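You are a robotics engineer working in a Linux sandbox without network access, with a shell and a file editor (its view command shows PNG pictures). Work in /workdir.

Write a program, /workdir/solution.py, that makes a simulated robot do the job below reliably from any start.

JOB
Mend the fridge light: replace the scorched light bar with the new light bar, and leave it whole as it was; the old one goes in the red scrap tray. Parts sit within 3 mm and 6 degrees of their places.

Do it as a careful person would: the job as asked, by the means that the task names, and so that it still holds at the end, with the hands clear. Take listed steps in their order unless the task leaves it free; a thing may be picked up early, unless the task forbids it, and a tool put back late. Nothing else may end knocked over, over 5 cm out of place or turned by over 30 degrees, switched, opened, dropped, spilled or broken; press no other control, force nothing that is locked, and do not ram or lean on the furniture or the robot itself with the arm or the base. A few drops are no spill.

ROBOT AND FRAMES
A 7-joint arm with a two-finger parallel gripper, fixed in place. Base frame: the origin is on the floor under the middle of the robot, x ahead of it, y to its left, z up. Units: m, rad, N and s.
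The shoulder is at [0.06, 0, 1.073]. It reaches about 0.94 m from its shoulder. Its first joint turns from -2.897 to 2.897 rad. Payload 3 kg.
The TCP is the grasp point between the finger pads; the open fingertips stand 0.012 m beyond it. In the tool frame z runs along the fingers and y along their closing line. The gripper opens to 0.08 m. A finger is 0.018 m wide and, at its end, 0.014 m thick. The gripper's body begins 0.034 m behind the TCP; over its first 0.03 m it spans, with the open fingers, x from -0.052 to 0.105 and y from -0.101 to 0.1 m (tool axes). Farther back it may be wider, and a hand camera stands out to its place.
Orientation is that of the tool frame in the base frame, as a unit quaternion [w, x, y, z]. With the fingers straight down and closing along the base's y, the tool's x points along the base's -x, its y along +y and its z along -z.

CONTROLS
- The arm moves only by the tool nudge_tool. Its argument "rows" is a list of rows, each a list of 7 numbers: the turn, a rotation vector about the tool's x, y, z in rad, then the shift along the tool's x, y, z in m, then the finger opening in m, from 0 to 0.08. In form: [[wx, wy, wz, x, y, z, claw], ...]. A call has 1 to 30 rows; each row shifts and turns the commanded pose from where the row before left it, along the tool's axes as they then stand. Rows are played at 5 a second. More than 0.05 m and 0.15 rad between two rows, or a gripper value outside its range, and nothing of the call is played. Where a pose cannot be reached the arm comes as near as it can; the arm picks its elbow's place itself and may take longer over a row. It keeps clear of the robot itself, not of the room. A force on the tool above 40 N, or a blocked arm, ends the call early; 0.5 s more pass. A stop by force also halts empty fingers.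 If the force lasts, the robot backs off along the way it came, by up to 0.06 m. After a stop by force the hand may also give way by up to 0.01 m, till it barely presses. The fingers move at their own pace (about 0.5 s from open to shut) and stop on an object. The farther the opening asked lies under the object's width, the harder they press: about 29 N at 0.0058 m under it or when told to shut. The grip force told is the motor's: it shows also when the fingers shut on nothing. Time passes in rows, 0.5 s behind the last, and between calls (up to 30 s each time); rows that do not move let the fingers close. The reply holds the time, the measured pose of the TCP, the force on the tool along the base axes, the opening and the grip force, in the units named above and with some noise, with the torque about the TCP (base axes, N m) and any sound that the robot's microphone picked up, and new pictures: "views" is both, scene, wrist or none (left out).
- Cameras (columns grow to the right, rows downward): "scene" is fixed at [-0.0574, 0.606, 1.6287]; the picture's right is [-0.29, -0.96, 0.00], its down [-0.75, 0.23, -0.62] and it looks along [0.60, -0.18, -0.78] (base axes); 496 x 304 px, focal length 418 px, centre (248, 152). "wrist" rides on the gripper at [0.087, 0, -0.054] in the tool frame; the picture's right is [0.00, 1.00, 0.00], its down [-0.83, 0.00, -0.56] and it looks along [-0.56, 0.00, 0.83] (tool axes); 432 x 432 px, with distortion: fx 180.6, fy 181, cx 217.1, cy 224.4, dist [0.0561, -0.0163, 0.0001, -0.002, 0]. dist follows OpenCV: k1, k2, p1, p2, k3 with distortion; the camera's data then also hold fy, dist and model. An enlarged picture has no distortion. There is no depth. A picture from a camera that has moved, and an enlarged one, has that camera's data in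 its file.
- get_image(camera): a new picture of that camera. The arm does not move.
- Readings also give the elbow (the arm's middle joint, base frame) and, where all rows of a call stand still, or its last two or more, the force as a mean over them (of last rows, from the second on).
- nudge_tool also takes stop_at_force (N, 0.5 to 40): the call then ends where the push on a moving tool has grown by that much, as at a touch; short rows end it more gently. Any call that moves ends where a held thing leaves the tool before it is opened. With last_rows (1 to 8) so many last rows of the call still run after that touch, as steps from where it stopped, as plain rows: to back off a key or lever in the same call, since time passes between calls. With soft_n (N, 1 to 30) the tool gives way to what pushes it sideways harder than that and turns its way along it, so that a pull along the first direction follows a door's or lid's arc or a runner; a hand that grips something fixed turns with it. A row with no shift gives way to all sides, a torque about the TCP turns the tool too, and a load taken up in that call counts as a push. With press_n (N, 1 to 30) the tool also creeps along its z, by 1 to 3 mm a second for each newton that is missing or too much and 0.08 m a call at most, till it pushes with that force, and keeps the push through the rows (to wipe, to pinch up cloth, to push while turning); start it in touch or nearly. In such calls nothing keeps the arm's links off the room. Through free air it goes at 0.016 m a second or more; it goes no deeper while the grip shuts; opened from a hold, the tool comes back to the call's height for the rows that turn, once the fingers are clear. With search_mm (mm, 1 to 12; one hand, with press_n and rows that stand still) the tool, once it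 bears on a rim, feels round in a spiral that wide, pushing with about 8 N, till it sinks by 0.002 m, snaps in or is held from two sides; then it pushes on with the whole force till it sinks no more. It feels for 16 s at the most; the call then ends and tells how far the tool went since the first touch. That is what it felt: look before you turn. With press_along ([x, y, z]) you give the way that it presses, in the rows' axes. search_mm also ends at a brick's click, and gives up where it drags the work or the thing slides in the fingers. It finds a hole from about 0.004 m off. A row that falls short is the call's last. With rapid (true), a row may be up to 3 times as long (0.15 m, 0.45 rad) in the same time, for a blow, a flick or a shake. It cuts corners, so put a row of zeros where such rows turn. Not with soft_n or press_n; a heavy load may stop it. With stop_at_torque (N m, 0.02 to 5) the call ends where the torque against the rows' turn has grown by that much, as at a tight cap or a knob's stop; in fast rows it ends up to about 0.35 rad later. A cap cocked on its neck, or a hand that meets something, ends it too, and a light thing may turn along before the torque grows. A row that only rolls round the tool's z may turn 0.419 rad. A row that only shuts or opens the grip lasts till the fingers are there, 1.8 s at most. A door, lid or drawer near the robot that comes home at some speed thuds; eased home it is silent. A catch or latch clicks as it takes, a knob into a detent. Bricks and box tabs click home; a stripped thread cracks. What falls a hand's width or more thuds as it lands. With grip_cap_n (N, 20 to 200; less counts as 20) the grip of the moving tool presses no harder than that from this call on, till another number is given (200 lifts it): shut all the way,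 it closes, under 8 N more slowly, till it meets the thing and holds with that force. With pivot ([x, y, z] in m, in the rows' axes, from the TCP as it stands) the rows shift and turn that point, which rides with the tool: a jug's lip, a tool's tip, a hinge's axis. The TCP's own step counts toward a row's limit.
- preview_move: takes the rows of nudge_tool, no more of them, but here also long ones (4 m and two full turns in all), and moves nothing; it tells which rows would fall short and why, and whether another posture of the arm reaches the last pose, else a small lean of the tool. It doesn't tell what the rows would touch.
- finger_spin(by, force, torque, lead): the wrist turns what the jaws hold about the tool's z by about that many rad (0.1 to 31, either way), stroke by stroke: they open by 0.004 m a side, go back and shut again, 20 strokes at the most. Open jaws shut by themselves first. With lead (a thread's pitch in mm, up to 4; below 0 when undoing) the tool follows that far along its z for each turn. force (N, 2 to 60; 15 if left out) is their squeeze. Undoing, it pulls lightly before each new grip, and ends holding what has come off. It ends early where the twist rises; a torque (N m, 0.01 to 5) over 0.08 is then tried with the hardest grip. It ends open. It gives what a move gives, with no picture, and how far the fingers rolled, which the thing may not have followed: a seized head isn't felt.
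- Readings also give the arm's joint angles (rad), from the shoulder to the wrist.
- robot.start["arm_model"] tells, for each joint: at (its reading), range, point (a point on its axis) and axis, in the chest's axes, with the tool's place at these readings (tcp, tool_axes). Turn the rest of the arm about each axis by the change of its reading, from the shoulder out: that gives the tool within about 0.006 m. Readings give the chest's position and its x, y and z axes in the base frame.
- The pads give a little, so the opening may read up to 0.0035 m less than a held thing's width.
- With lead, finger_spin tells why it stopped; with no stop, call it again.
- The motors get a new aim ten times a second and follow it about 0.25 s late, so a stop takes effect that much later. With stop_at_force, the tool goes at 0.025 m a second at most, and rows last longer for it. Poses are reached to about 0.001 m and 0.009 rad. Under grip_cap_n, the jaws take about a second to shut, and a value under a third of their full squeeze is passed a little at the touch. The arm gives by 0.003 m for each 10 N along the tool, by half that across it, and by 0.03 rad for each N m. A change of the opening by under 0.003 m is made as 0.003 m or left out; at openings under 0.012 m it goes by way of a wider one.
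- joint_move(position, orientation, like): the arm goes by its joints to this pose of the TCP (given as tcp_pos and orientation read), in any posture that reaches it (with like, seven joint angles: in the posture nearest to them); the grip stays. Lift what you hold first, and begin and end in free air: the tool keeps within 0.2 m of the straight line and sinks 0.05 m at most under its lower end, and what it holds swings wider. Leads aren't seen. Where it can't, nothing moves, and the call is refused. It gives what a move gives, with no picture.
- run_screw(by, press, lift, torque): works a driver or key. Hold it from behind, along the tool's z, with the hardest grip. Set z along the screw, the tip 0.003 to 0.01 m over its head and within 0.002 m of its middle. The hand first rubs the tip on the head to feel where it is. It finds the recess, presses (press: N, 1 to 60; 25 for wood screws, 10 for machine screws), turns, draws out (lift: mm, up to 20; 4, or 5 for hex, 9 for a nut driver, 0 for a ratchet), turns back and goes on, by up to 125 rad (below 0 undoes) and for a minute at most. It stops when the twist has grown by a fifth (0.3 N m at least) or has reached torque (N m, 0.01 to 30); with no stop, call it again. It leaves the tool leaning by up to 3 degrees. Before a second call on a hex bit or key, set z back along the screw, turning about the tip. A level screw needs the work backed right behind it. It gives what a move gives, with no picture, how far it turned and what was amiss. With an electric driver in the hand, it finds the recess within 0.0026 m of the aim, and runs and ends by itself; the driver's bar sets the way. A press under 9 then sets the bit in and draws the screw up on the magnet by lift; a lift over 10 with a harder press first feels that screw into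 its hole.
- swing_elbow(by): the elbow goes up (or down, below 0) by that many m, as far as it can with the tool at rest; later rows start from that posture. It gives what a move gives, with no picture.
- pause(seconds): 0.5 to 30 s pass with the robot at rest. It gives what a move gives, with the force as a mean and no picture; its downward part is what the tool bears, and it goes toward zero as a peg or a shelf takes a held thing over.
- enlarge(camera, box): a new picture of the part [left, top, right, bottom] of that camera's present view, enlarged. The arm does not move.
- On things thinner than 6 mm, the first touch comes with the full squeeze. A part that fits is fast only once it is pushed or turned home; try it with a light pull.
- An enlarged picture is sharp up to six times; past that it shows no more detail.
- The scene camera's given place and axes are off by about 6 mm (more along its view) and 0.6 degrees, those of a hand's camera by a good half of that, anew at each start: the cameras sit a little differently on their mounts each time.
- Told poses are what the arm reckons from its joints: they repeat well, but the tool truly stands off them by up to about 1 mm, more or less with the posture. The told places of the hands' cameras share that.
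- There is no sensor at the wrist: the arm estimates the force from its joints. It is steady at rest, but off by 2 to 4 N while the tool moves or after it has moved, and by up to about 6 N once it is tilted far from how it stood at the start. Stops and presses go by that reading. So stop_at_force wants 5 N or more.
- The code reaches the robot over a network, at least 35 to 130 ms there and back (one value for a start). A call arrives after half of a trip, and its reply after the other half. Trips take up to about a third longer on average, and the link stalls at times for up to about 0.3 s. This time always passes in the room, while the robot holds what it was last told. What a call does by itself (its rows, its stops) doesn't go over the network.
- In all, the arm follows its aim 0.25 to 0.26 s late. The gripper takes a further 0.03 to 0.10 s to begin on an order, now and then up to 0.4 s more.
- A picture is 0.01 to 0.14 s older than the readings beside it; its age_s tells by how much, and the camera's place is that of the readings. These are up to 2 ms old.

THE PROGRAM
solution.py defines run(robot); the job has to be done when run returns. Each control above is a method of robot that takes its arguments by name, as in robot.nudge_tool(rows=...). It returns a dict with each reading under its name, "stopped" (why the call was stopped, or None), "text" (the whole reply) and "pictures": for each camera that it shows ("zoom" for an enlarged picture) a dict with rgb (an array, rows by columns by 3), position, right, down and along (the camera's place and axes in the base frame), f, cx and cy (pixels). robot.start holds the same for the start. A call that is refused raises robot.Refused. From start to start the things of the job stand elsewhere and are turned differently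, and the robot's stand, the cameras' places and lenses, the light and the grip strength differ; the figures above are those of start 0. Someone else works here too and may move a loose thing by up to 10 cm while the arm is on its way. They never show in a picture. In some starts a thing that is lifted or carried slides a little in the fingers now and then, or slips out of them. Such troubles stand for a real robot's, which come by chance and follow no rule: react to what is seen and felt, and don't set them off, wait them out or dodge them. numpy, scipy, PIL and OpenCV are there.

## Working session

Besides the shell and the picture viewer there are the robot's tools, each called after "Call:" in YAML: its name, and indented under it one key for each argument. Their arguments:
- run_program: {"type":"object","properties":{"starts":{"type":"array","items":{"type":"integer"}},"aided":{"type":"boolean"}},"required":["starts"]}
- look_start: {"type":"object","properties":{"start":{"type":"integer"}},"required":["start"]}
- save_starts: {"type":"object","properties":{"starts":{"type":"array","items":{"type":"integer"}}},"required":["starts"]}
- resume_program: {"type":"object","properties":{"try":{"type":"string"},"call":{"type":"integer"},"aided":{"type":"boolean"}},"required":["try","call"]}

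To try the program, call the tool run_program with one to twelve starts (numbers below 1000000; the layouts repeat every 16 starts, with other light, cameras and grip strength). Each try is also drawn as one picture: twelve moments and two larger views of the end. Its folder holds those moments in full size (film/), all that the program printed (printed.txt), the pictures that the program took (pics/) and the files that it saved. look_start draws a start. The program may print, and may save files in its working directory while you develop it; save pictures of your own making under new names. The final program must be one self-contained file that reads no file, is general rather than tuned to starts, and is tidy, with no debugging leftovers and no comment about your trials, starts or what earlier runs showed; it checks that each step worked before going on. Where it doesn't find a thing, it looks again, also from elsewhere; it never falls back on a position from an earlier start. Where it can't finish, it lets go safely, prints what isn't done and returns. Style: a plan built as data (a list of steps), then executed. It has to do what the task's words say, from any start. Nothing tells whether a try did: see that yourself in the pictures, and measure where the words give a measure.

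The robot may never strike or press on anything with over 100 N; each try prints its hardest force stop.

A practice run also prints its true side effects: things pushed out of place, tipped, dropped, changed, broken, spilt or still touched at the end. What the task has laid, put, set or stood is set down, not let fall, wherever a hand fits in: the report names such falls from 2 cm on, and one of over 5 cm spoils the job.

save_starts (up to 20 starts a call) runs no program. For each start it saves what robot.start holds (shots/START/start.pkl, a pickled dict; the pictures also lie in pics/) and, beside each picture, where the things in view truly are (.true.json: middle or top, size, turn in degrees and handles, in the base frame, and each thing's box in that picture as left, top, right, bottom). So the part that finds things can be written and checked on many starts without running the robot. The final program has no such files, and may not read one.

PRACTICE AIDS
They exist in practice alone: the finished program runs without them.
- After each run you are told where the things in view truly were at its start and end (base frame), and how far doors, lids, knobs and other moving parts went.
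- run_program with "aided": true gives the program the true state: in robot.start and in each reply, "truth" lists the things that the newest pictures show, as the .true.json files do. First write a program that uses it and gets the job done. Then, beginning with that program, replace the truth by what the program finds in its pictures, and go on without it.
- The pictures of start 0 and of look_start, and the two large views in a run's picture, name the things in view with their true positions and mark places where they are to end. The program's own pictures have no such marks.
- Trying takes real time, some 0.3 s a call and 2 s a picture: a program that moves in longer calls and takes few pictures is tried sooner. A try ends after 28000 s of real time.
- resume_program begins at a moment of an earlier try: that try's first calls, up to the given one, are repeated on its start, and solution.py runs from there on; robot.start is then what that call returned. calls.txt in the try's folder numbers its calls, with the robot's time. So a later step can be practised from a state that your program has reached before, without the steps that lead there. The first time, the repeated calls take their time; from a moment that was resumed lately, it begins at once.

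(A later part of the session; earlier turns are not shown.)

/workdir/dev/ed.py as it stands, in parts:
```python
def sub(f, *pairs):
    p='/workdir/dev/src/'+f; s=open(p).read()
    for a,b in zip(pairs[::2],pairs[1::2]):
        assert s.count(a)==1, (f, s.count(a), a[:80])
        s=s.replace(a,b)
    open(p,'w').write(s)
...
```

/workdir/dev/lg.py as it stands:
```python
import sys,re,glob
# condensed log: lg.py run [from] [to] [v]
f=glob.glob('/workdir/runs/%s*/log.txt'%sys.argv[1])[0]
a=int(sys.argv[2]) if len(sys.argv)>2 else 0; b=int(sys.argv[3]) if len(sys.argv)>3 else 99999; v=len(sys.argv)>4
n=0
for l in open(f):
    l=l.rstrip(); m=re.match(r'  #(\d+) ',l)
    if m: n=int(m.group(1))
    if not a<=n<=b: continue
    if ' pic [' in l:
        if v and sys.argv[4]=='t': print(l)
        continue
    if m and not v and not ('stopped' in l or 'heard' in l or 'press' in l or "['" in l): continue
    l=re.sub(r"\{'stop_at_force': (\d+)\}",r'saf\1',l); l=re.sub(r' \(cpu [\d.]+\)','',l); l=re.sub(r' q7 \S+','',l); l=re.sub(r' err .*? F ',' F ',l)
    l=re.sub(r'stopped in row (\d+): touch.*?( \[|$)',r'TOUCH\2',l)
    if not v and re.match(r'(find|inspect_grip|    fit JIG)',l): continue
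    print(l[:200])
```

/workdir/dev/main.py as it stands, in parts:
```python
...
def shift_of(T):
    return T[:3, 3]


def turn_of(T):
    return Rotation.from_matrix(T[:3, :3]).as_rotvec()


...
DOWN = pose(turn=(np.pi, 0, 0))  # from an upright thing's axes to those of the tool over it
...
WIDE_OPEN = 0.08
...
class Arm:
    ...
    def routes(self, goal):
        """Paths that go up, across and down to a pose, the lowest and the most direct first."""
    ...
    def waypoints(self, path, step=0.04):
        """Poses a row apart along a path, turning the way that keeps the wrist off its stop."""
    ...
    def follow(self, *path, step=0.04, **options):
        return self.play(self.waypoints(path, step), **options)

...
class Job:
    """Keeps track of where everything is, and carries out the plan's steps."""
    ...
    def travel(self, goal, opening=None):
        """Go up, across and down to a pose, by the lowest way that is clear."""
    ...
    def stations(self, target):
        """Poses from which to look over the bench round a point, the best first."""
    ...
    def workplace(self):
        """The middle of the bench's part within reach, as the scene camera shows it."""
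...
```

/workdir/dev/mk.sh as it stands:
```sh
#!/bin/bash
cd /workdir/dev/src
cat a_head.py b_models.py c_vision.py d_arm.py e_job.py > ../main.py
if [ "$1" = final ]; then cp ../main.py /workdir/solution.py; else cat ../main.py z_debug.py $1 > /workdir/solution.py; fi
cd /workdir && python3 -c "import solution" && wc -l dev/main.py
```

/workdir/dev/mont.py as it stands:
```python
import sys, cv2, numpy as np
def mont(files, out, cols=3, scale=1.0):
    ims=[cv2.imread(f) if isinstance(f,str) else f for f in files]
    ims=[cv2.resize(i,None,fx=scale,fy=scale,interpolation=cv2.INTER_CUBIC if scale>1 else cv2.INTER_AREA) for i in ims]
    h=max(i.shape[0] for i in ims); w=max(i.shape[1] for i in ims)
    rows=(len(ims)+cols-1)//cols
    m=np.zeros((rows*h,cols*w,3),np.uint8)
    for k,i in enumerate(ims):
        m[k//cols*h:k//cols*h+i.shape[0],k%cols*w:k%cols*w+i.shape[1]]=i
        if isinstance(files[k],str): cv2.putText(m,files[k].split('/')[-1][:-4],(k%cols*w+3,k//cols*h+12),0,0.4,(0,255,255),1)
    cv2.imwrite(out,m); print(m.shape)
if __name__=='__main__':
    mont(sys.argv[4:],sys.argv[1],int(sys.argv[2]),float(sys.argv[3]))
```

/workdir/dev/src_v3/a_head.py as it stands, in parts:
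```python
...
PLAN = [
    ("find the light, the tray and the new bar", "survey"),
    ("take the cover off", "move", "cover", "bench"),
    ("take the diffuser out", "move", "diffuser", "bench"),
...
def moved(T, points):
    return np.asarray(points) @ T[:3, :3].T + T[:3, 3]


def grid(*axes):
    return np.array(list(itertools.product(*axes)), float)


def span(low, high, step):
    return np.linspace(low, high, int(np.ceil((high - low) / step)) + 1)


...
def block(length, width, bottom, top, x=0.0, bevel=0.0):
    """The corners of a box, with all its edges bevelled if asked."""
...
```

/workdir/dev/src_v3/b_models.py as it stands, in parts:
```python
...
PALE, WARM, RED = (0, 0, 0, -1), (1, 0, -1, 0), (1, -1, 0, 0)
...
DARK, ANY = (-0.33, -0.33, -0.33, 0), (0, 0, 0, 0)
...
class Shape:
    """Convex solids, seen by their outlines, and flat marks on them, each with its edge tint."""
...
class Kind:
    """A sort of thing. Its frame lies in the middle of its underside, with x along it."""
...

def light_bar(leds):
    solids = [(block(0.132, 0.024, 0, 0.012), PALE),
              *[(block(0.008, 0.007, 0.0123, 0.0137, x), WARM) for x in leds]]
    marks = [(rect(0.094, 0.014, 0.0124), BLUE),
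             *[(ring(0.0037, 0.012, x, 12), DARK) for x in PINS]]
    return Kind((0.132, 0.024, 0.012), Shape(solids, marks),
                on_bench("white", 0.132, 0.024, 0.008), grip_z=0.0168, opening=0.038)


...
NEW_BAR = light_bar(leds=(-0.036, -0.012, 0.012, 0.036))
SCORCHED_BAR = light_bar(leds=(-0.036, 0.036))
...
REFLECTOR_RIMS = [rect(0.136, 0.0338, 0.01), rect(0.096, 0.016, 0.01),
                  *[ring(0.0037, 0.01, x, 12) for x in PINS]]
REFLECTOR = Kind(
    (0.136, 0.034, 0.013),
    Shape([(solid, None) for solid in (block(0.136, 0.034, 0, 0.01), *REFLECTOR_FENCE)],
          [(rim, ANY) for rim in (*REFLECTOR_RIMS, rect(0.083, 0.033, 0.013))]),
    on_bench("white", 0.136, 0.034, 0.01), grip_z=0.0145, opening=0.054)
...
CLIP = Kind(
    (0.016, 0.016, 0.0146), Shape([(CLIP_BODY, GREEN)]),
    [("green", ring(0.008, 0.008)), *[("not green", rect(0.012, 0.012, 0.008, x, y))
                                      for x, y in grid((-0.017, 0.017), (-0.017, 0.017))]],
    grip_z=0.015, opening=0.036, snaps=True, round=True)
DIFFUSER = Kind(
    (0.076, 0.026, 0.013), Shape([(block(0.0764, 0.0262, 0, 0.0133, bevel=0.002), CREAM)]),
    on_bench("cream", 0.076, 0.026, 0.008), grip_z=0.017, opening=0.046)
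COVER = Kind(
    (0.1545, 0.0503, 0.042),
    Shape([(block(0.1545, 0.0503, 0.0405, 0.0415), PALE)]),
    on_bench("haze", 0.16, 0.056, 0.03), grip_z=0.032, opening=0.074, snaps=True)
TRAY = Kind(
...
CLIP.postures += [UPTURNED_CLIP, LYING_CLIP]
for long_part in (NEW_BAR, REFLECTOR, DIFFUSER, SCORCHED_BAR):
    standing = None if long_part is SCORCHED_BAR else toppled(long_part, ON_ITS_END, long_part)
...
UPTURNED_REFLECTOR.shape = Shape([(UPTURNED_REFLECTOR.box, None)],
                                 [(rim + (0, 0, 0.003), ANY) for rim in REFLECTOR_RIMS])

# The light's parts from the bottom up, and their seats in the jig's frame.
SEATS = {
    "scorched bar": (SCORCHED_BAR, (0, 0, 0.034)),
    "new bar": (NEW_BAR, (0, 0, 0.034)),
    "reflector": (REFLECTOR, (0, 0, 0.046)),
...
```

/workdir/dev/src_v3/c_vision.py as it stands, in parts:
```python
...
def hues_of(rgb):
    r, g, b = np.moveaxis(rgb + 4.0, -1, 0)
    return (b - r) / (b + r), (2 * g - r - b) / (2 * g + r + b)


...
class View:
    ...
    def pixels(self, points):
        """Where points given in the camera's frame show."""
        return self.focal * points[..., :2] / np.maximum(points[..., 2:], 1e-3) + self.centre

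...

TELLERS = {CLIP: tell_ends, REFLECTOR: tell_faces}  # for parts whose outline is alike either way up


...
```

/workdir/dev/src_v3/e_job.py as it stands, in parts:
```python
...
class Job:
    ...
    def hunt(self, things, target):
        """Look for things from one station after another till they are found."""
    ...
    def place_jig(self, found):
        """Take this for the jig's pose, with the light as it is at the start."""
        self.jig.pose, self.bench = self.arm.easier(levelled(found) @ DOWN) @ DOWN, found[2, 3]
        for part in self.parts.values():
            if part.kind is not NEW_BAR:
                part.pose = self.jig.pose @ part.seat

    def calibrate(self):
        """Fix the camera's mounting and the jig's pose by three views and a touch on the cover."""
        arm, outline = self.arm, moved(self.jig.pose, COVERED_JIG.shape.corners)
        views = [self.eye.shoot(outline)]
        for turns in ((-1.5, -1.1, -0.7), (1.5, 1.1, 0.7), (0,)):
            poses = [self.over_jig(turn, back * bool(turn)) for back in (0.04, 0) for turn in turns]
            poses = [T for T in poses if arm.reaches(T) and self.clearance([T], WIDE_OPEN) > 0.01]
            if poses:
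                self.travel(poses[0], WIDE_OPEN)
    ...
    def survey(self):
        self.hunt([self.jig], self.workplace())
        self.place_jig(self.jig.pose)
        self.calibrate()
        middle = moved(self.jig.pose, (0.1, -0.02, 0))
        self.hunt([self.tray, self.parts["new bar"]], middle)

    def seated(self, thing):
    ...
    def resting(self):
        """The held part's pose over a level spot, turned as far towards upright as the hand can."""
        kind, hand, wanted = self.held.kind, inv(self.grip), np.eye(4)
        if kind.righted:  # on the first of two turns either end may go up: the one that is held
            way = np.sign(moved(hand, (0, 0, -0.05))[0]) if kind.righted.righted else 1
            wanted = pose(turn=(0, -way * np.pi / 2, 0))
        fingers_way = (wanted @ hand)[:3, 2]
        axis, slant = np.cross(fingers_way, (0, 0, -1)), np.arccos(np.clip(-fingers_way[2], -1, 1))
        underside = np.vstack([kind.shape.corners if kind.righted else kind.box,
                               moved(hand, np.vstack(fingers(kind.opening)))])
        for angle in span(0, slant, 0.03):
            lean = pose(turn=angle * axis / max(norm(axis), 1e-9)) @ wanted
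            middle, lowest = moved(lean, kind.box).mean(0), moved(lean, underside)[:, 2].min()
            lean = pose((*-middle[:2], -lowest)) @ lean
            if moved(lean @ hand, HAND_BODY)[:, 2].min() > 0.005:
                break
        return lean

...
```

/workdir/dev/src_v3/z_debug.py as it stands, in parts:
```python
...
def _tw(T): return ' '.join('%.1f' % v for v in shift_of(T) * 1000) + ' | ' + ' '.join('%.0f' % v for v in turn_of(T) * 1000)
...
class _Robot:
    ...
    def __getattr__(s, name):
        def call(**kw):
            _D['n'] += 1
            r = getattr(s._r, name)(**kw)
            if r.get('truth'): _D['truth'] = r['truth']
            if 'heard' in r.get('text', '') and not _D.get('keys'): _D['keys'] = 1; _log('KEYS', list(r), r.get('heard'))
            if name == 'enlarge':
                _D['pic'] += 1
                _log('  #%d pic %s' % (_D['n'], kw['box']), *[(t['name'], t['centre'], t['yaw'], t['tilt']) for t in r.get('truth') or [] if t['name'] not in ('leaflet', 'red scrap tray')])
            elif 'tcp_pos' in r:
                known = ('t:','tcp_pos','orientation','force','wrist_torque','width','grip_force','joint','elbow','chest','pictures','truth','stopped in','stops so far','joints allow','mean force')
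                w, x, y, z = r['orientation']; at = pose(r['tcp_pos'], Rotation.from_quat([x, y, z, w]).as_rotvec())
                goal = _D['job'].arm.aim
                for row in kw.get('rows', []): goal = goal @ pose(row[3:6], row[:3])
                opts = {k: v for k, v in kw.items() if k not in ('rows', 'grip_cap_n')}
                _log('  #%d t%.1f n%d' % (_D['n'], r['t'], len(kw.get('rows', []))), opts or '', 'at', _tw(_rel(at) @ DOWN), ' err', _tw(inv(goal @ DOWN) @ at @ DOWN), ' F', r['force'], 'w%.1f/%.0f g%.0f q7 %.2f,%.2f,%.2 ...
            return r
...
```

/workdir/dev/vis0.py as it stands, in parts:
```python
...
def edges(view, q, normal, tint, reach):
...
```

```bash
cd /workdir && python3 dev/lg.py 033_start108 175 262 | cut -c1-200 | tail -90
```

```text
    fit CLIP sup 1.00  at -56.8 0.0 56.0 | -0 -0 -0  moved -0.9 0.2 0.0 | -0 -0 -0
move first clip seat
    fit CLIP sup 1.00  at 161.7 -46.7 0.5 | 0 -0 -4  moved 0.0 0.0 -0.0 | -0 0 -0
pick first clip
   grip -0.1 0.4 15.1 | -0 0 0
fit
    fit CLIP sup 1.00  at 55.9 -0.2 77.6 | -2 -14 -2  moved 0.5 0.0 0.6 | -0 -10 -0
   grip -0.5 0.4 14.6 | 0 10 0
  #189 t336.1 n6 saf6 at 55.7 0.3 73.1 | 2 12 -2  F [-0.3, -0.1, 1.2] w15.1/0 g34 stopped in row 3: the force on the tool changed by as much a
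  #190 t337.9 n6 {'press_n': 27} at 55.8 -0.1 71.7 | 5 13 -4  F [-3.1, -14.1, 27.3] w15.1/0 g34  ['heard: snap']
    fit CLIP sup 1.00  at 55.8 0.0 56.0 | 0 -0 -0  moved -0.5 0.0 0.0 | 0 -0 -0
move diffuser seat
    fit DIFFUSER sup 1.00  at 148.6 -99.0 -0.6 | 0 -1 -3  moved -0.2 0.0 0.1 | -0 -0 -0
pick diffuser
   grip -0.5 0.4 17.0 | -0 1 0
fit
    fit DIFFUSER sup 0.63  at 0.5 -0.0 78.6 | -2 -12 -5  moved 1.1 0.0 1.1 | -0 -7 -0
    fit DIFFUSER sup 0.91  at -0.3 0.2 77.8 | -2 -0 -3  moved 0.3 0.2 0.4 | -0 5 2
   grip -0.8 0.2 16.7 | 0 -4 -2
  #205 t362.0 n6 saf6 at -1.5 0.9 72.5 | 0 0 -5  F [-1.1, -0.9, 1.8] w25.2/0 g34 stopped in row 6: the force on the tool changed by as much a
    fit DIFFUSER sup 1.00  at -0.3 0.8 56.0 | -0 -0 -2  moved -0.1 1.3 -0.0 | -0 -0 -3
move cover seat
    fit COVER sup 1.00  at 0.3 -137.7 0.1 | -0 1 2  moved 0.2 -0.1 -0.3 | -0 0 0
pick cover
   grip -0.4 0.4 32.8 | -0 -1 -0
fit
  #216 t377.6 n12  at 0.1 -32.2 110.5 | -6 -0 0  F [0.0, -0.7, 1.1] w0.0/0 g24 stopped in row 9: the held thing left the tool; the commande
!! Setback the arm was stopped on its way
hunt
    matches white [[0.861, 0.447, 0.844, -0.819]]
    fit LEAFLET sup 0.91  at 70.7 229.1 0.0 | -0 -0 -52  moved 1.6 1.4 0.0 | -0 -0 -17
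    matches haze [[0.242, 0.119, 0.598, 2.6], [0.211, 0.229, 0.723, 2.4], [0.18, 0.252, 0.691, 3.0], [0.158, 0.204, 0.736, 1.8]]
    fit COVER sup 0.45  at 14.3 -185.5 0.8 | 0 0 -3021  moved -1.4 8.3 0.8 | -0 0 -122
    fit COVER sup 0.00  at 39.4 -18.7 0.0 | -0 0 -2499  moved -0.0 0.0 0.0 | 0 0 0
    fit COVER sup 0.00  at -17.7 -25.7 0.0 | -0 -0 2604  moved -9.9 0.2 -0.0 | -0 0 20
    matches white [[0.211, 0.356, 0.951, -0.861]]
    matches haze [[0.186, 0.214, 0.723, 2.0], [0.162, 0.224, 0.723, 2.8], [0.137, 0.207, 0.758, 1.4], [0.129, 0.189, 0.753, 0.2]]
    fit COVER sup 0.00  at -10.1 -22.1 0.0 | 0 -0 2784  moved -0.0 0.0 0.0 | 0 0 -0
    fit COVER sup 0.00  at -3.0 -15.1 0.0 | -0 0 -2699  moved 0.0 0.0 0.0 | 0 0 -0
    fit COVER sup 0.00  at -43.2 -4.9 0.0 | -0 -0 2195  moved -0.0 3.8 -0.0 | -0 0 11
    fit COVER sup 0.00  at -48.6 -18.8 0.0 | 0 -0 987  moved -0.0 -0.5 -0.0 | 0 -0 2
    scour 2.3 s
    fit COVER sup 0.00  at 3.2 0.0 33.4 | 2 -1 4  moved 3.2 0.0 -0.6 | 2 -1 4
    matches white [[0.883, 0.446, 0.844, -0.815]]
    fit LEAFLET sup 0.70  at 70.0 228.6 0.0 | 0 0 -52  moved 1.1 2.1 0.0 | 0 0 -21
    matches haze [[0.173, 0.257, 0.688, 2.9], [0.14, 0.212, 0.733, 1.8], [0.134, 0.274, 0.688, 1.6], [0.122, 0.297, 0.691, 0.3]]
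    fit COVER sup 0.00  at 44.7 -16.9 0.0 | -0 0 -2599  moved 0.0 0.0 0.0 | 0 0 0
    fit COVER sup 0.00  at -18.9 -16.8 0.0 | 0 -0 2584  moved -0.0 0.0 0.0 | 0 0 0
    fit COVER sup 0.00  at 57.1 -4.5 0.0 | 0 -0 2384  moved -0.0 0.0 0.0 | 0 0 -0
    fit COVER sup 0.00  at 71.3 13.1 0.0 | 0 0 1084  moved 0.0 0.0 0.0 | 0 0 0
    scour 2.3 s
    fit COVER sup 0.00  at 0.0 0.0 34.0 | -0 0 -0  moved 0.0 0.0 0.0 | -0 0 -0
    matches white [[0.789, 0.445, 0.851, -0.814]]
    fit LEAFLET sup 1.00  at 70.3 229.3 0.0 | 0 0 -51  moved 7.0 -1.2 0.0 | 0 0 -21
    matches haze [[0.229, 0.117, 0.598, 2.4], [0.189, 0.232, 0.708, 2.8], [0.165, 0.262, 0.701, 1.6], [0.153, 0.202, 0.751, 1.6]]
    fit COVER sup 1.00  at 12.4 -185.6 0.2 | -0 0 -3021  moved -3.0 6.3 0.2 | -0 -0 78
    fit COVER sup 0.96  at 12.8 -185.7 0.7 | 3 0 -3021  moved -0.3 0.2 0.4 | 0 2 -0
pick cover
   grip -0.4 0.4 32.2 | 0 -3 -0
fit
  #247 t425.1 n15  at 5.2 -67.7 110.5 | -7 -3 43  F [0.5, -0.2, 1.5] w0.0/0 g18 stopped in row 10: the held thing left the tool; the command
!! Setback the arm was stopped on its way
hunt
    matches white [[0.828, 0.443, 0.851, -0.847]]
    fit LEAFLET sup 1.00  at 70.6 229.4 0.0 | 0 -0 -51  moved 8.9 0.5 0.0 | 0 -0 12
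    matches haze [[0.195, 0.16, 0.645, 2.5], [0.193, 0.245, 0.665, 0.8], [0.186, 0.228, 0.722, 2.4], [0.159, 0.235, 0.652, 0.2]]
    fit COVER sup 0.40  at 11.2 -112.6 0.0 | -0 -0 -2989  moved -4.4 -2.8 0.0 | -0 -0 10
    fit COVER sup 0.48  at 52.9 -41.8 0.0 | 0 0 1726  moved 0.1 0.4 0.0 | 0 -0 141
    fit COVER sup 0.00  at 0.3 -13.5 0.0 | -0 0 -3099  moved 0.0 0.0 0.0 | 0 0 0
    fit COVER sup 0.04  at 54.8 -67.4 0.0 | 0 -0 926  moved -8.2 -5.1 -0.0 | 0 -0 -58
    matches white [[0.193, 0.335, 0.969, -0.793]]
    matches haze [[0.16, 0.23, 0.67, 0.6], [0.156, 0.168, 0.727, 0.9], [0.146, 0.158, 0.655, 2.7], [0.134, 0.215, 0.725, 2.0]]
    fit COVER sup 0.34  at 33.4 -44.6 0.0 | -0 -0 1722  moved 3.2 6.5 -0.0 | -0 -0 338
    fit COVER sup 0.41  at -51.6 -57.7 0.0 | -0 -0 1722  moved -4.6 6.5 -0.0 | -0 -0 38
    fit COVER sup 0.09  at 8.1 -107.5 0.0 | -0 -0 -2879  moved -10.2 0.1 0.0 | -0 -0 -80
    fit COVER sup 0.00  at -10.3 -20.6 0.0 | 0 -0 2784  moved 0.0 0.0 0.0 | 0 0 -0
    scour 2.1 s
    fit COVER sup 0.86  at 8.4 -101.6 1.8 | 9 -6 151  moved 8.4 -101.6 -32.2 | 9 -6 151
```

```bash
cd /workdir && python3 dev/lg.py 033_start108 262 312 t | cut -c1-420 | grep -v "^find\|^inspect" | sed -E "s/\('(new light bar|reflector|diffuser|push clip|scorched light bar)'[^)]*\) ?//g" | head -80; ls runs/033_start105 runs/033_start105/pics
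```

```text
  #262 pic [0, 0, 242, 242] ('light cover', [0.171, 0.653, 0.761], -36.0, 180) 
    scour 2.1 s
    fit COVER sup 0.86  at 8.4 -101.6 1.8 | 9 -6 151  moved 8.4 -101.6 -32.2 | 9 -6 151
  #263 t446.0 n18  at 9.2 -102.7 85.9 | 124 4 148  F [-1.3, -1.0, 1.0] w73.4/74 g0
  #264 pic [116, 106, 328, 318] ('light cover', [0.171, 0.653, 0.761], -36.0, 180) ('scrap tray', [0.546, 0.554, 0.752], -123.0
    fit COVER sup 1.00  at 8.8 -102.1 0.8 | 9 -3 152  moved 0.3 -0.5 -1.0 | -0 3 1
pick cover
  #265 t447.5 n3  at 9.0 -102.7 85.0 | 124 4 148  F [-1.2, -1.3, 0.3] w73.4/74 g0
  #266 t450.3 n11 saf6 at 9.3 -102.6 32.3 | 123 1 148  F [-1.7, -0.5, 1.2] w73.4/74 g0
  #267 t452.1 n5  at 9.3 -102.6 32.4 | 122 3 146  F [-1.5, -0.5, 1.2] w52.2/0 g34
  #268 t453.5 n4  at 9.1 -102.8 84.1 | 122 3 148  F [-2.1, -0.7, 0.3] w52.2/0 g34
   grip 0.6 0.4 31.5 | -0 -2 -0
lay
  #269 t455.2 n5  at 0.7 -137.5 83.1 | 0 -6 3  F [-0.6, -0.5, 0.8] w52.2/0 g34
  #270 pic [74, 114, 344, 384] ('light cover', [0.139, 0.634, 0.812], -45.0, 173) ('scrap tray', [0.546, 0.554, 0.752], -123.0,
    fit COVER sup 0.85  at 0.1 -137.5 50.8 | -2 -6 3  moved 0.2 0.0 -0.5 | -0 4 0
   grip 0.3 0.4 32.0 | 0 -6 -0
  #271 t458.0 n10 saf6 at 0.8 -137.0 37.2 | 0 -6 3  F [-0.6, -0.1, 1.9] w52.2/0 g34
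  #272 t459.6 n7 saf6 at 0.0 -136.5 34.9 | 0 -6 3  F [0.9, -0.8, 0.6] w52.2/0 g34 stopped in row 5: the force on the tool changed by as much a
  #273 t460.8 n2  at 0.3 -137.2 34.7 | 0 -6 3  F [0.0, -0.3, 0.5] w74.2/74 g0
  #274 t462.0 n3  at 0.5 -136.9 74.6 | 0 -6 3  F [-1.4, -1.0, 0.1] w74.2/74 g0
  #275 t462.8 n1  at 0.7 -136.7 84.0 | 0 -6 3  F [-1.8, -1.5, 0.7] w74.2/74 g0
  #276 pic [107, 106, 317, 316] ('light cover', [0.14, 0.635, 0.761], -45.0, 180) ('scrap tray', [0.546, 0.554, 0.752], -123.0,
    fit COVER sup 1.00  at -0.4 -137.7 0.8 | 0 -2 5  moved -0.1 -0.8 0.8 | 0 -2 2
  #277 t464.2 n3  at -0.5 -137.8 85.1 | -4 0 3  F [-0.5, -0.5, 1.6] w74.2/74 g0
  #278 pic [106, 104, 316, 314] ('light cover', [0.14, 0.635, 0.761], -45.0, 180) ('scrap tray', [0.546, 0.554, 0.752], -123.0,
    fit COVER sup 1.00  at -0.5 -137.6 1.1 | 0 -2 4  moved -0.2 0.1 0.3 | 0 -1 -0
pick cover
  #279 t465.6 n3  at -0.5 -137.8 85.1 | -4 0 3  F [-0.5, -0.5, 1.5] w74.2/74 g0
  #280 t468.4 n11 saf6 at -0.7 -137.8 33.4 | -4 0 3  F [-1.3, -0.3, 1.6] w74.2/74 g0
  #281 t470.2 n5  at -0.7 -137.9 33.3 | -4 0 3  F [-1.3, -0.3, 1.6] w50.4/0 g34
  #282 t471.6 n4  at -1.0 -137.7 85.0 | -4 0 3  F [-1.4, -0.1, 0.3] w50.4/0 g34
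   grip -0.1 0.4 32.2 | -0 3 0
fit
  #283 t474.6 n12  at 0.3 -1.0 110.1 | 0 4 -4  F [-0.2, 0.5, -0.1] w50.4/0 g34
  #284 pic [74, 112, 344, 382] ('light cover', [0.237, 0.731, 0.838], -45.0, 180) ('scrap tray', [0.546, 0.554, 0.752], -123.0,
    fit COVER sup 0.69  at 0.7 -1.5 77.8 | -2 -2 -5  moved 0.4 0.0 0.3 | -0 2 0
    fit COVER sup 1.00  at 0.4 -1.4 77.5 | -5 3 -3  moved 0.1 0.1 0.1 | -3 7 2
   grip -0.4 0.1 32.2 | 3 -4 -2
  #285 t476.2 n8 saf6 at -0.4 -0.7 104.6 | 0 4 -4  F [-0.9, 0.6, 0.7] w50.4/0 g34 stopped in row 4: the force on the tool changed by as much a
  #286 t478.0 n6  at 0.1 -0.4 109.7 | 3 -3 -4  F [0.5, -0.3, 0.0] w50.4/0 g34
!! Setback the cover does not go into its seat
fit
  #287 t479.2 n3  at -0.1 -0.6 109.9 | 3 -3 -4  F [0.4, -0.4, 0.1] w50.4/0 g34
  #288 pic [73, 112, 343, 382] ('light cover', [0.237, 0.732, 0.838], -45.0, 179) ('scrap tray', [0.546, 0.554, 0.752], -123.0,
    fit COVER sup 1.00  at 0.2 -0.5 77.4 | -1 -8 -3  moved 0.2 -0.0 -0.0 | 0 -4 -0
   grip -0.4 0.2 32.2 | 3 -1 -2
  #289 t480.6 n8 saf6 at -0.4 -0.6 104.7 | 3 -3 -4  F [1.5, -0.4, 2.2] w50.4/0 g34 stopped in row 3: the force on the tool changed by as much a
  #290 t482.6 n6  at -0.2 -0.4 110.8 | 5 -7 -4  F [0.5, -0.2, 0.5] w50.4/0 g34
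!! Setback the cover does not go into its seat
fit
  #291 t483.8 n3  at -0.2 -0.5 110.4 | 3 -3 -4  F [0.5, -0.2, 0.5] w50.4/0 g34
  #292 pic [73, 112, 343, 382] ('light cover', [0.237, 0.732, 0.838], -45.0, 180) ('scrap tray', [0.546, 0.554, 0.752], -123.0,
    fit COVER sup 1.00  at -0.1 -0.5 77.9 | -1 -2 -3  moved -0.2 -0.0 0.0 | 0 6 -0
   grip -0.4 0.2 32.1 | 3 -6 -1
  #293 t485.2 n8 saf6 at -0.2 -0.4 104.8 | 6 -4 -4  F [0.6, -0.5, 1.2] w50.4/0 g34 stopped in row 3: the force on the tool changed by as much a
  #294 t487.0 n6  at -0.5 -0.4 110.2 | 2 -6 -4  F [0.4, -0.2, 1.0] w50.4/0 g34
!! Setback the cover does not go into its seat
fit
  #295 t488.2 n3  at -0.5 -0.4 110.2 | 3 -3 -4  F [0.3, -0.2, 0.9] w50.4/0 g34
  #296 pic [73, 112, 343, 382] ('light cover', [0.237, 0.732, 0.838], -45.0, 180) ('scrap tray', [0.546, 0.554, 0.752], -123.0,
    fit COVER sup 1.00  at -0.2 -0.4 77.8 | -0 -1 -3  moved -0.1 -0.0 0.0 | 0 2 -0
   grip -0.4 0.2 32.1 | 3 -8 -1
  #297 t489.7 n8 saf6 at -0.9 -0.6 104.4 | 3 -3 -4  F [-0.6, -1.1, 2.1] w50.4/0 g35 stopped in row 4: the force on the tool changed by as much a
  #298 t491.5 n6  at -0.9 -0.5 110.3 | 9 -11 -4  F [-0.7, 0.0, 2.0] w50.4/0 g34
!! Setback the cover does not go into its seat
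fit
  #299 t492.8 n3  at -0.8 -0.4 110.3 | 9 -11 -4  F [-0.7, 0.0, 1.9] w50.4/0 g34
  #300 pic [73, 113, 343, 383] ('light cover', [0.236, 0.732, 0.838], -45.0, 179) ('scrap tray', [0.546, 0.554, 0.752], -123.0,
    fit COVER sup 1.00  at -0.4 -0.3 77.6 | 3 -8 -3  moved 0.0 -0.0 0.0 | 0 -0 -0
   grip -0.4 0.2 32.1 | 3 -8 -1
  #301 t494.1 n8 saf6 at -0.6 -0.8 104.8 | 9 -11 -4  F [-0.4, -1.1, 1.2] w50.4/0 g34 stopped in row 3: the force on the tool changed by as much a
  #302 t495.9 n6  at -0.5 -0.7 110.3 | 9 -11 -4  F [-1.6, -0.6, 1.4] w50.4/0 g34
!! Setback the cover does not go into its seat
!! Stuck gave up on the cover: the cover does not go into its seat
withdraw
lay
  #303 t499.0 n12  at -0.2 -137.2 84.5 | 2 -10 -4  F [0.2, 0.1, 1.5] w50.4/0 g34
  #304 pic [73, 113, 343, 383] ('light cover', [0.14, 0.635, 0.812], -45.0, 180) ('scrap tray', [0.546, 0.554, 0.752], -123.0, 
    fit COVER sup 1.00  at 0.1 -137.6 51.9 | -4 -3 -4  moved -0.2 -0.0 -0.0 | 0 5 -0
runs/033_start105:
calls.txt
film
film.png
log.txt
pics
printed.txt
solution.py

runs/033_start105/pics:
000_scene.json
000_scene.png
000_wrist.json
000_wrist.png
```

```bash
cd /workdir && ls runs/033_start108/fit | grep -E "^(21[01]|26[24]|27[68]|246|24[0-5])_" | grep jpg; python3 dev/mont.py pics/m1.png 3 1.0 runs/033_start108/fit/21[01]_*COVER.jpg runs/033_start108/fit/264_*COVER.jpg runs/033_start108/fit/278_*COVER.jpg; ls runs/033_start105/film | head -3
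```

```text
211_61_COVER.jpg
240_78_COVER.jpg
242_79_COVER.jpg
262_89_COVER.jpg
264_90_COVER.jpg
276_92_COVER.jpg
278_93_COVER.jpg
(432, 1296, 3)
00_0s.png
01_0s.png
02_0s.png
```

View /workdir/pics/m1.png

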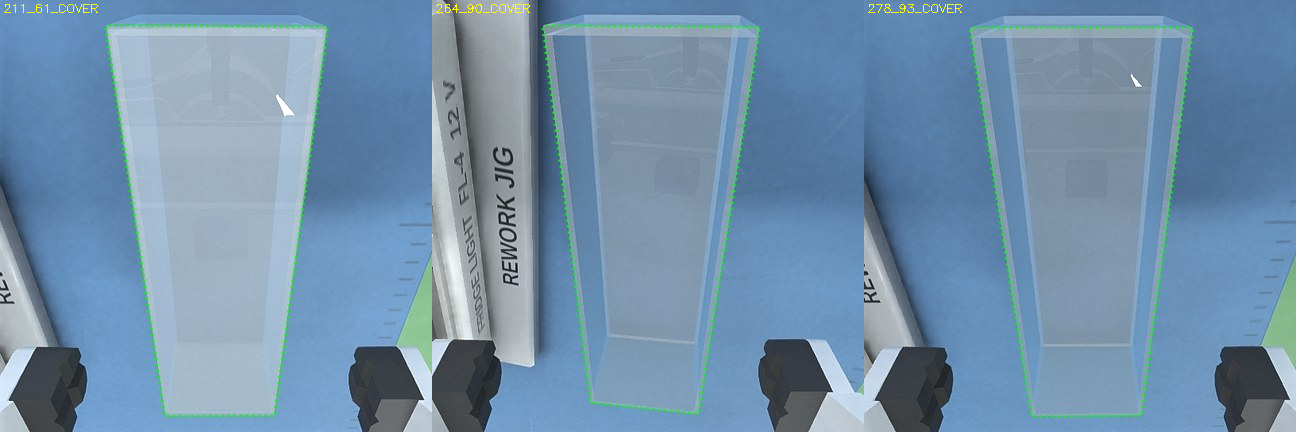

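View /workdir/runs/033_start105/film.png

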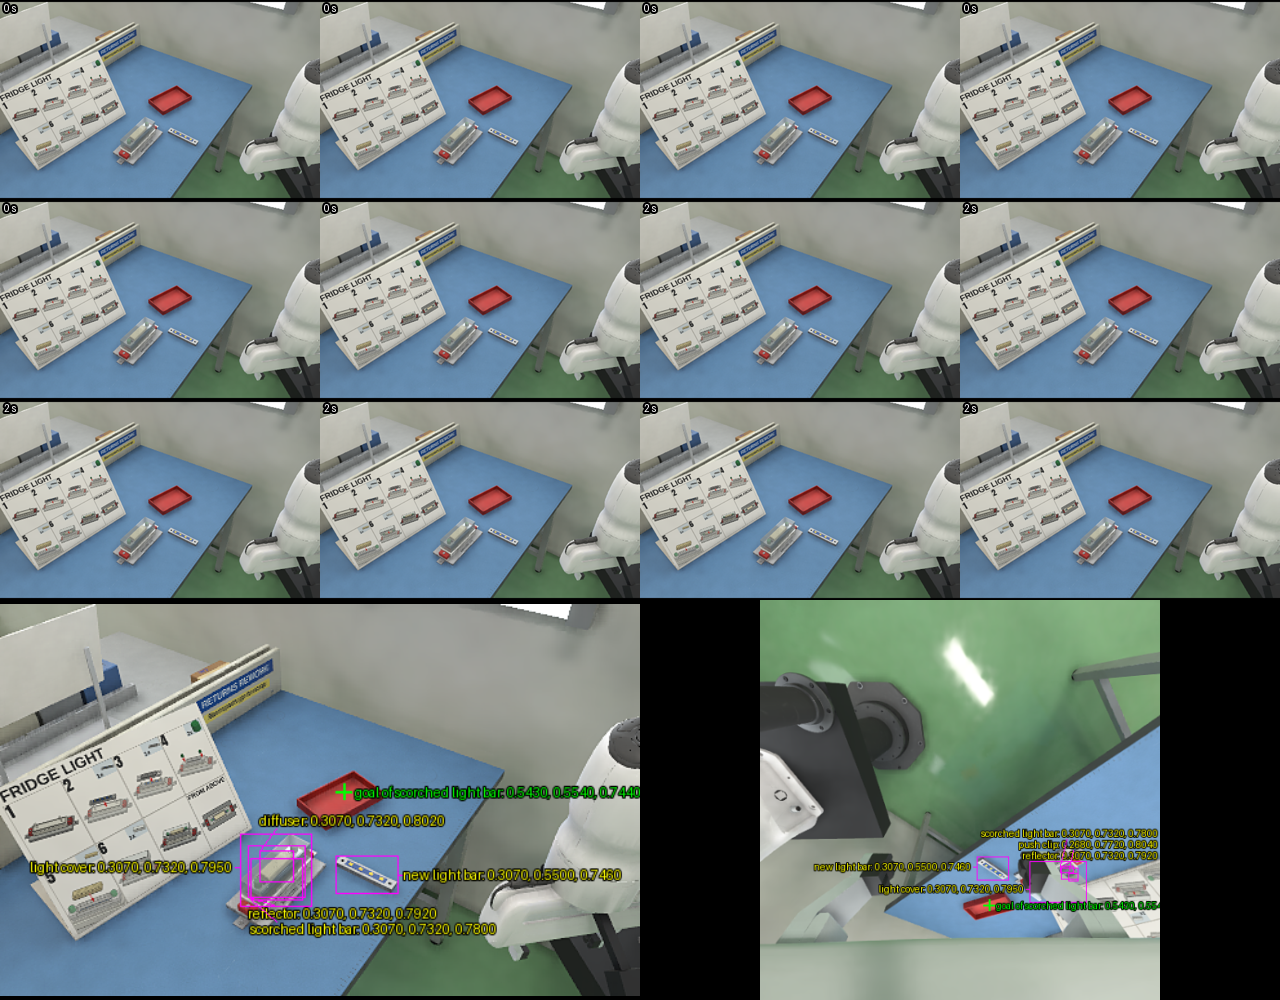

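```bash
cd /workdir && cat > dev/src/x_t.py <<'EOF'

def run(robot):
    print(robot.start['text'][:700])
    job = Job(robot); arm = job.arm
    st = next(job.stations(job.workplace())); print(_tw(st @ DOWN))
    for path in arm.routes(st): break
    print([_tw(T @ DOWN) for T in path], [_tw(T@DOWN) for T in arm.waypoints(path)[:3]])
    way = [arm.aim] + arm.waypoints(path)
    rows = [[*turn_of(s).tolist(), *shift_of(s).tolist(), 0.08] for s in [inv(a) @ b for a, b in zip(way, way[1:])]]
    print('PREVIEW', robot.preview_move(rows=rows)['text'][:600])
    arm.follow(*path); print(arm.reading['text'][:900])
    x, y, z, w = Rotation.from_matrix(st[:3, :3]).as_quat()
    r = robot.joint_move(position=shift_of(st).tolist(), orientation=[w, x, y, z]); print(r['text'][:700])
EOF
dev/mk.sh x_t.py
```

```text
1450 dev/main.py
```

Call:
run_program:
  starts: [105]
  aided: true

```text
start 105: the program ran to its end; ended at 4 s after 3 calls; force stops 0; side effects: none; picture: runs/034_start105/film.png
truly, at the start (base frame, m): new light bar middle [0.307, 0.55, 0.746], turned -134.0 degrees; reflector middle [0.307, 0.732, 0.792], turned -45.0 degrees; diffuser middle [0.307, 0.732, 0.802], turned -45.0 degrees; push clip middle [0.268, 0.772, 0.804], turned -45.0 degrees; light cover middle [0.307, 0.732, 0.795], turned -45.0 degrees; scorched light bar middle [0.307, 0.732, 0.78], turned -45.0 degrees; red scrap tray top [0.543, 0.554, 0.744], turned 119.0 degrees
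truly, at the end (base frame, m): new light bar middle [0.307, 0.55, 0.746], turned -134.0 degrees; reflector middle [0.307, 0.732, 0.792], turned -45.0 degrees; diffuser middle [0.307, 0.732, 0.802], turned -45.0 degrees; push clip middle [0.268, 0.772, 0.804], turned -45.0 degrees; push clip middle [0.347, 0.692, 0.804], turned -45.0 degrees; light cover middle [0.307, 0.732, 0.795], turned -45.0 degrees; scorched light bar middle [0.307, 0.732, 0.78], turned -45.0 degrees; red scrap tray top [0.543, 0.554, 0.744], turned 119.0 degrees; scrap tray middle [0.543, 0.554, 0.752], turned 119.0 degrees
t: 0.0
tcp_pos: [-0.0977, 0.4387, 1.0462]
orientation: [0.0, 0.0, 1.0, -0.001]
force: [0.0, 0.0, 0.0]
wrist_torque: [0.0, 0.0, 0.0]
width: 0.08
grip_force: 0.1
joint angles: [1.278, -0.262, 0.614, 2.372, 0.18, 0.993, 1.777]
elbow: [0.01, -0.002, 1.3959]
chest position: [-0.0002, -0.0, 1.0731]
chest axes: [[1.0, 0.0002, 0.0], [-0.0002, 1.0, 0.0], [0.0, 0.0, 1.0]]
350.3 396.0 1100.0 | 242 123 -2193
['-97.7 438.7 1100.0 | 0 -3 -3142', '350.3 396.0 1100.0 | 242 123 -2193'] ['-97.7 438.7 1073.1 | 0 -3 -3142', '-97.7 438.7 1100.0 | 0 -3 -3142', '-97.7 438.7 1100.0 | 0 -3 -3142']
PREVIEW every row is in reach
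t: 3.6
tcp_pos: [0.3508, 0.3956, 1.1007]
orientation: [0.097, -0.452, 0.885, 0.049]
force: [-1.4, -0.8, -1.7]
wrist_torque: [-0.07, 0.02, -0.13]
width: 0.08
grip_force: 0.0
joint angles: [1.131, -0.307, -0.185, 2.382, -0.075, 0.843, 0.047]
elbow: [0.0661, -0.0232, 1.3989]
joints allow a turn about the tool's z of: [2.094, -4.363]
chest position: [-0.0002, -0.0, 1.0731]
chest axes: [[1.0, 0.0, 0.0], [0.0, 1.0, -0.0001], [0.0, 0.0001, 1.0]]
t: 4.4
tcp_pos: [0.3503, 0.3955, 1.1006]
orientation: [0.098, -0.45, 0.886, 0.049]
force: [-0.7, -1.0, -1.6]
wrist_torque: [0.02, 0.07, -0.09]
width: 0.08
grip_force: 0.1
joint angles: [1.129, -0.309, -0.182, 2.386, -0.079, 0.841, 0.056]
elbow: [0.0649, -0.023, 1.399]
chest position: [-0.0002, -0.0, 1.0731]
chest axes: [[1.0, 0.0, 0.0], [0.0, 1.0, 0.0], [0.0, 0.0, 1.0]]
```

```bash
cd /workdir && sed -i "s/(r\['stopped'\] or '')\[:60\].replace('the force on the tool changed by as much as', 'touch')/(r['stopped'] or '').replace('the force on the tool changed by as much as', 'touch')[:60 if 'changed by' in (r['stopped'] or '') else 240]/" dev/src/z_debug.py && cat > dev/src/x_t.py <<'EOF'

def run(robot):
    job = Job(_Robot(robot)); arm = job.arm
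    st = next(job.stations(job.workplace()))
    g = arm.glide
    def gl(*path, **k):
        print([_tw(T @ DOWN) for T in path], len(arm.waypoints(path))); g(*path, **k)
    arm.glide = gl
    for k in range(3):
        try: job.travel(st, WIDE_OPEN); print('ok'); break
        except Setback as e: print(e)
    print(open('log.txt').read())
EOF
dev/mk.sh x_t.py
```

```text
1450 dev/main.py
```

Call:
run_program:
  starts: [105]
  aided: true

```text
start 105: the program ran to its end; ended at 6 s after 3 calls; force stops 0; side effects: none; picture: runs/035_start105/film.png
truly, at the start (base frame, m): new light bar middle [0.307, 0.55, 0.746], turned -134.0 degrees; reflector middle [0.307, 0.732, 0.792], turned -45.0 degrees; diffuser middle [0.307, 0.732, 0.802], turned -45.0 degrees; push clip middle [0.268, 0.772, 0.804], turned -45.0 degrees; light cover middle [0.307, 0.732, 0.795], turned -45.0 degrees; scorched light bar middle [0.307, 0.732, 0.78], turned -45.0 degrees; red scrap tray top [0.543, 0.554, 0.744], turned 119.0 degrees
truly, at the end (base frame, m): new light bar middle [0.307, 0.55, 0.746], turned -134.0 degrees; reflector middle [0.307, 0.732, 0.792], turned -45.0 degrees; diffuser middle [0.307, 0.732, 0.802], turned -45.0 degrees; push clip middle [0.268, 0.772, 0.804], turned -45.0 degrees; push clip middle [0.347, 0.692, 0.804], turned -45.0 degrees; light cover middle [0.307, 0.732, 0.795], turned -45.0 degrees; scorched light bar middle [0.307, 0.732, 0.78], turned -45.0 degrees; red scrap tray top [0.543, 0.554, 0.744], turned 119.0 degrees; scrap tray middle [0.543, 0.554, 0.752], turned 119.0 degrees
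['-97.7 438.7 1100.0 | 0 -3 -3142', '350.3 396.0 1100.0 | 242 123 -2193', '350.3 396.0 1100.0 | 242 123 -2193'] 17
the arm was stopped on its way
['-97.7 438.7 1100.0 | 0 -3 -3142', '350.3 396.0 1100.0 | 242 123 -2193', '350.3 396.0 1100.0 | 242 123 -2193'] 17
ok
  #1 t0.8 n17  at -97.6 438.9 1046.3 | 0 -3 -3142  err 236.5 -386.5 -2.1 | 105 -205 -934  F [-1.8, 1.3, 0.8] w80.0/80 g0 q7 1.77,0.99,0.62 stopped in row 2: the arm was blocked (arm near the robot's body); the commanded pose is now the measured one 
  #2 t1.7 n0 {'by': 0.2} at -97.5 438.7 1046.1 | 0 -3 -3142  err -0.2 -0.0 -0.2 | 0 0 0  F [-1.7, 0.9, 1.1] w80.0/-1 g0 q7 1.77,0.99,0.62  ['out of reach, approached as far as the arm can: row 1']
  #3 t5.6 n17  at 350.6 395.3 1099.7 | 243 124 -2196  err 0.4 0.7 -0.2 | -0 1 -3  F [-1.8, 0.2, -0.8] w80.0/80 g0 q7 0.06,0.84,-0.18
```

```bash
cd /workdir && cat dev/src/x_flip.py && PYTHONPATH=dev python3 - <<'EOF'
from ed import *
sub('a_head.py', '''    ("find the light, the tray and the new bar", "survey"),
''', '''    ("find the light", "find_light"),
    ("measure the light's place", "calibrate"),
    ("find the tray and the new bar", "survey"),
''')
sub('b_models.py', '''COVER = Kind(
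    (0.1545, 0.0503, 0.042),
    Shape([(block(0.1545, 0.0503, 0.0405, 0.0415), PALE)]),
    on_bench''', '''COVER = Kind(
    (0.1545, 0.0503, 0.042), top_outline(0.1545, 0.0503, 0.042),
    on_bench''',
'''def light_bar(leds):''', '''def top_outline(length, width, height):
    """The shape of a see-through box, of which only the top shows well."""
    top = block(length, width, height - 0.0015, height - 0.0005)
    return Shape([(top, PALE if height < 0.06 else ANY)])


def light_bar(leds):''',
'''for long_part in (NEW_BAR, REFLECTOR, DIFFUSER, SCORCHED_BAR):''', '''for long_part in (NEW_BAR, REFLECTOR, DIFFUSER, COVER, SCORCHED_BAR):''',
'''                                 [(rim + (0, 0, 0.003), ANY) for rim in REFLECTOR_RIMS])
''', '''                                 [(rim + (0, 0, 0.003), ANY) for rim in REFLECTOR_RIMS])
_, UPTURNED_COVER, LYING_COVER = COVER.postures
LYING_COVER.grip_x, LYING_COVER.grip_z = 0.07, 0.043  # its open side offers only a corner
for posture in (UPTURNED_COVER, LYING_COVER, LYING_COVER.righted):
    posture.shape = top_outline(*posture.size)
''')
sub('c_vision.py', '''TELLERS = {CLIP: tell_ends, REFLECTOR: tell_faces}  # for parts whose outline is alike either way up
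''', '''def tell_rim(view, kind, T):
    """The cover's kind and pose, put right by whether bench shows just inside its long edges."""
    if kind is LYING_COVER:
        return kind, T
    lines = [grid(span(-0.06, 0.06, 0.01), [y], [kind.size[2]]) for y in (-0.0195, 0.0195)]
    at = view.pixels(moved(inv(view.camera) @ T, lines)).astype(np.float32)
    blueness, _ = hues_of(cv2.remap(view.channels[..., :3], at, None, cv2.INTER_LINEAR))
    return UPTURNED_COVER if np.median(blueness, axis=1).max() > 0.18 else COVER, T


# For parts whose outline is alike either way up.
TELLERS = {CLIP: tell_ends, REFLECTOR: tell_faces, COVER: tell_rim}
''')
sub('e_job.py', '''        underside = np.vstack([kind.shape.corners if kind.righted else kind.box,
''', '''        underside = np.vstack([kind.shape.corners if kind in CLIP.postures else kind.box,
''',
'''    def calibrate(self):''', '''    def find_light(self):
        self.hunt([self.jig], self.workplace())
        self.place_jig(self.jig.pose)

    def calibrate(self):''',
'''        self.hunt([self.jig], self.workplace())
        self.place_jig(self.jig.pose)
        self.calibrate()
        middle = moved(self.jig.pose, (0.1, -0.02, 0))
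        self.hunt([self.tray, self.parts["new bar"]], middle)
''', '''        self.hunt([self.tray, self.parts["new bar"]], moved(self.jig.pose, (0.1, -0.02, 0)))
''')
EOF
grep -n "def calibrate" -A34 dev/src/e_job.py | head -5
```

```text
# ---- turn parts over on purpose, then let the job find out
_move0 = Job.move
_done = set()
def _flipmove(self, name, goal):
    part = self.parts[name]
    if goal == 'seat' and name in ('new bar', 'reflector') and name not in _done:
        _done.add(name); up = part.kind
        self.find(part); part.kind = up.postures[1]
        _log('FLIPPING', name)
        m = self.measure; self.measure = lambda thing, *a, **k: True if thing is part else m(thing, *a, **k)
        try:
            for k in range(2):
                self.find(part); self.pick(part); self.lay(self.free_spot(), part.kind.opening)
        except Setback:
            if self.held:
                with suppress(Setback): self.check_grip()
        del self.measure
        part.lost = True; _log('DROP', name, 'flipped')
    return _move0(self, name, goal)
Job.move = _flipmove
220:    def calibrate(self):
221-        """Fix the camera's mounting and the jig's pose by three views and a touch on the cover."""
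222-        arm, outline = self.arm, moved(self.jig.pose, COVERED_JIG.shape.corners)
223-        views = [self.eye.shoot(outline)]
224-        for turns in ((-1.5, -1.1, -0.7), (1.5, 1.1, 0.7), (0,)):
```

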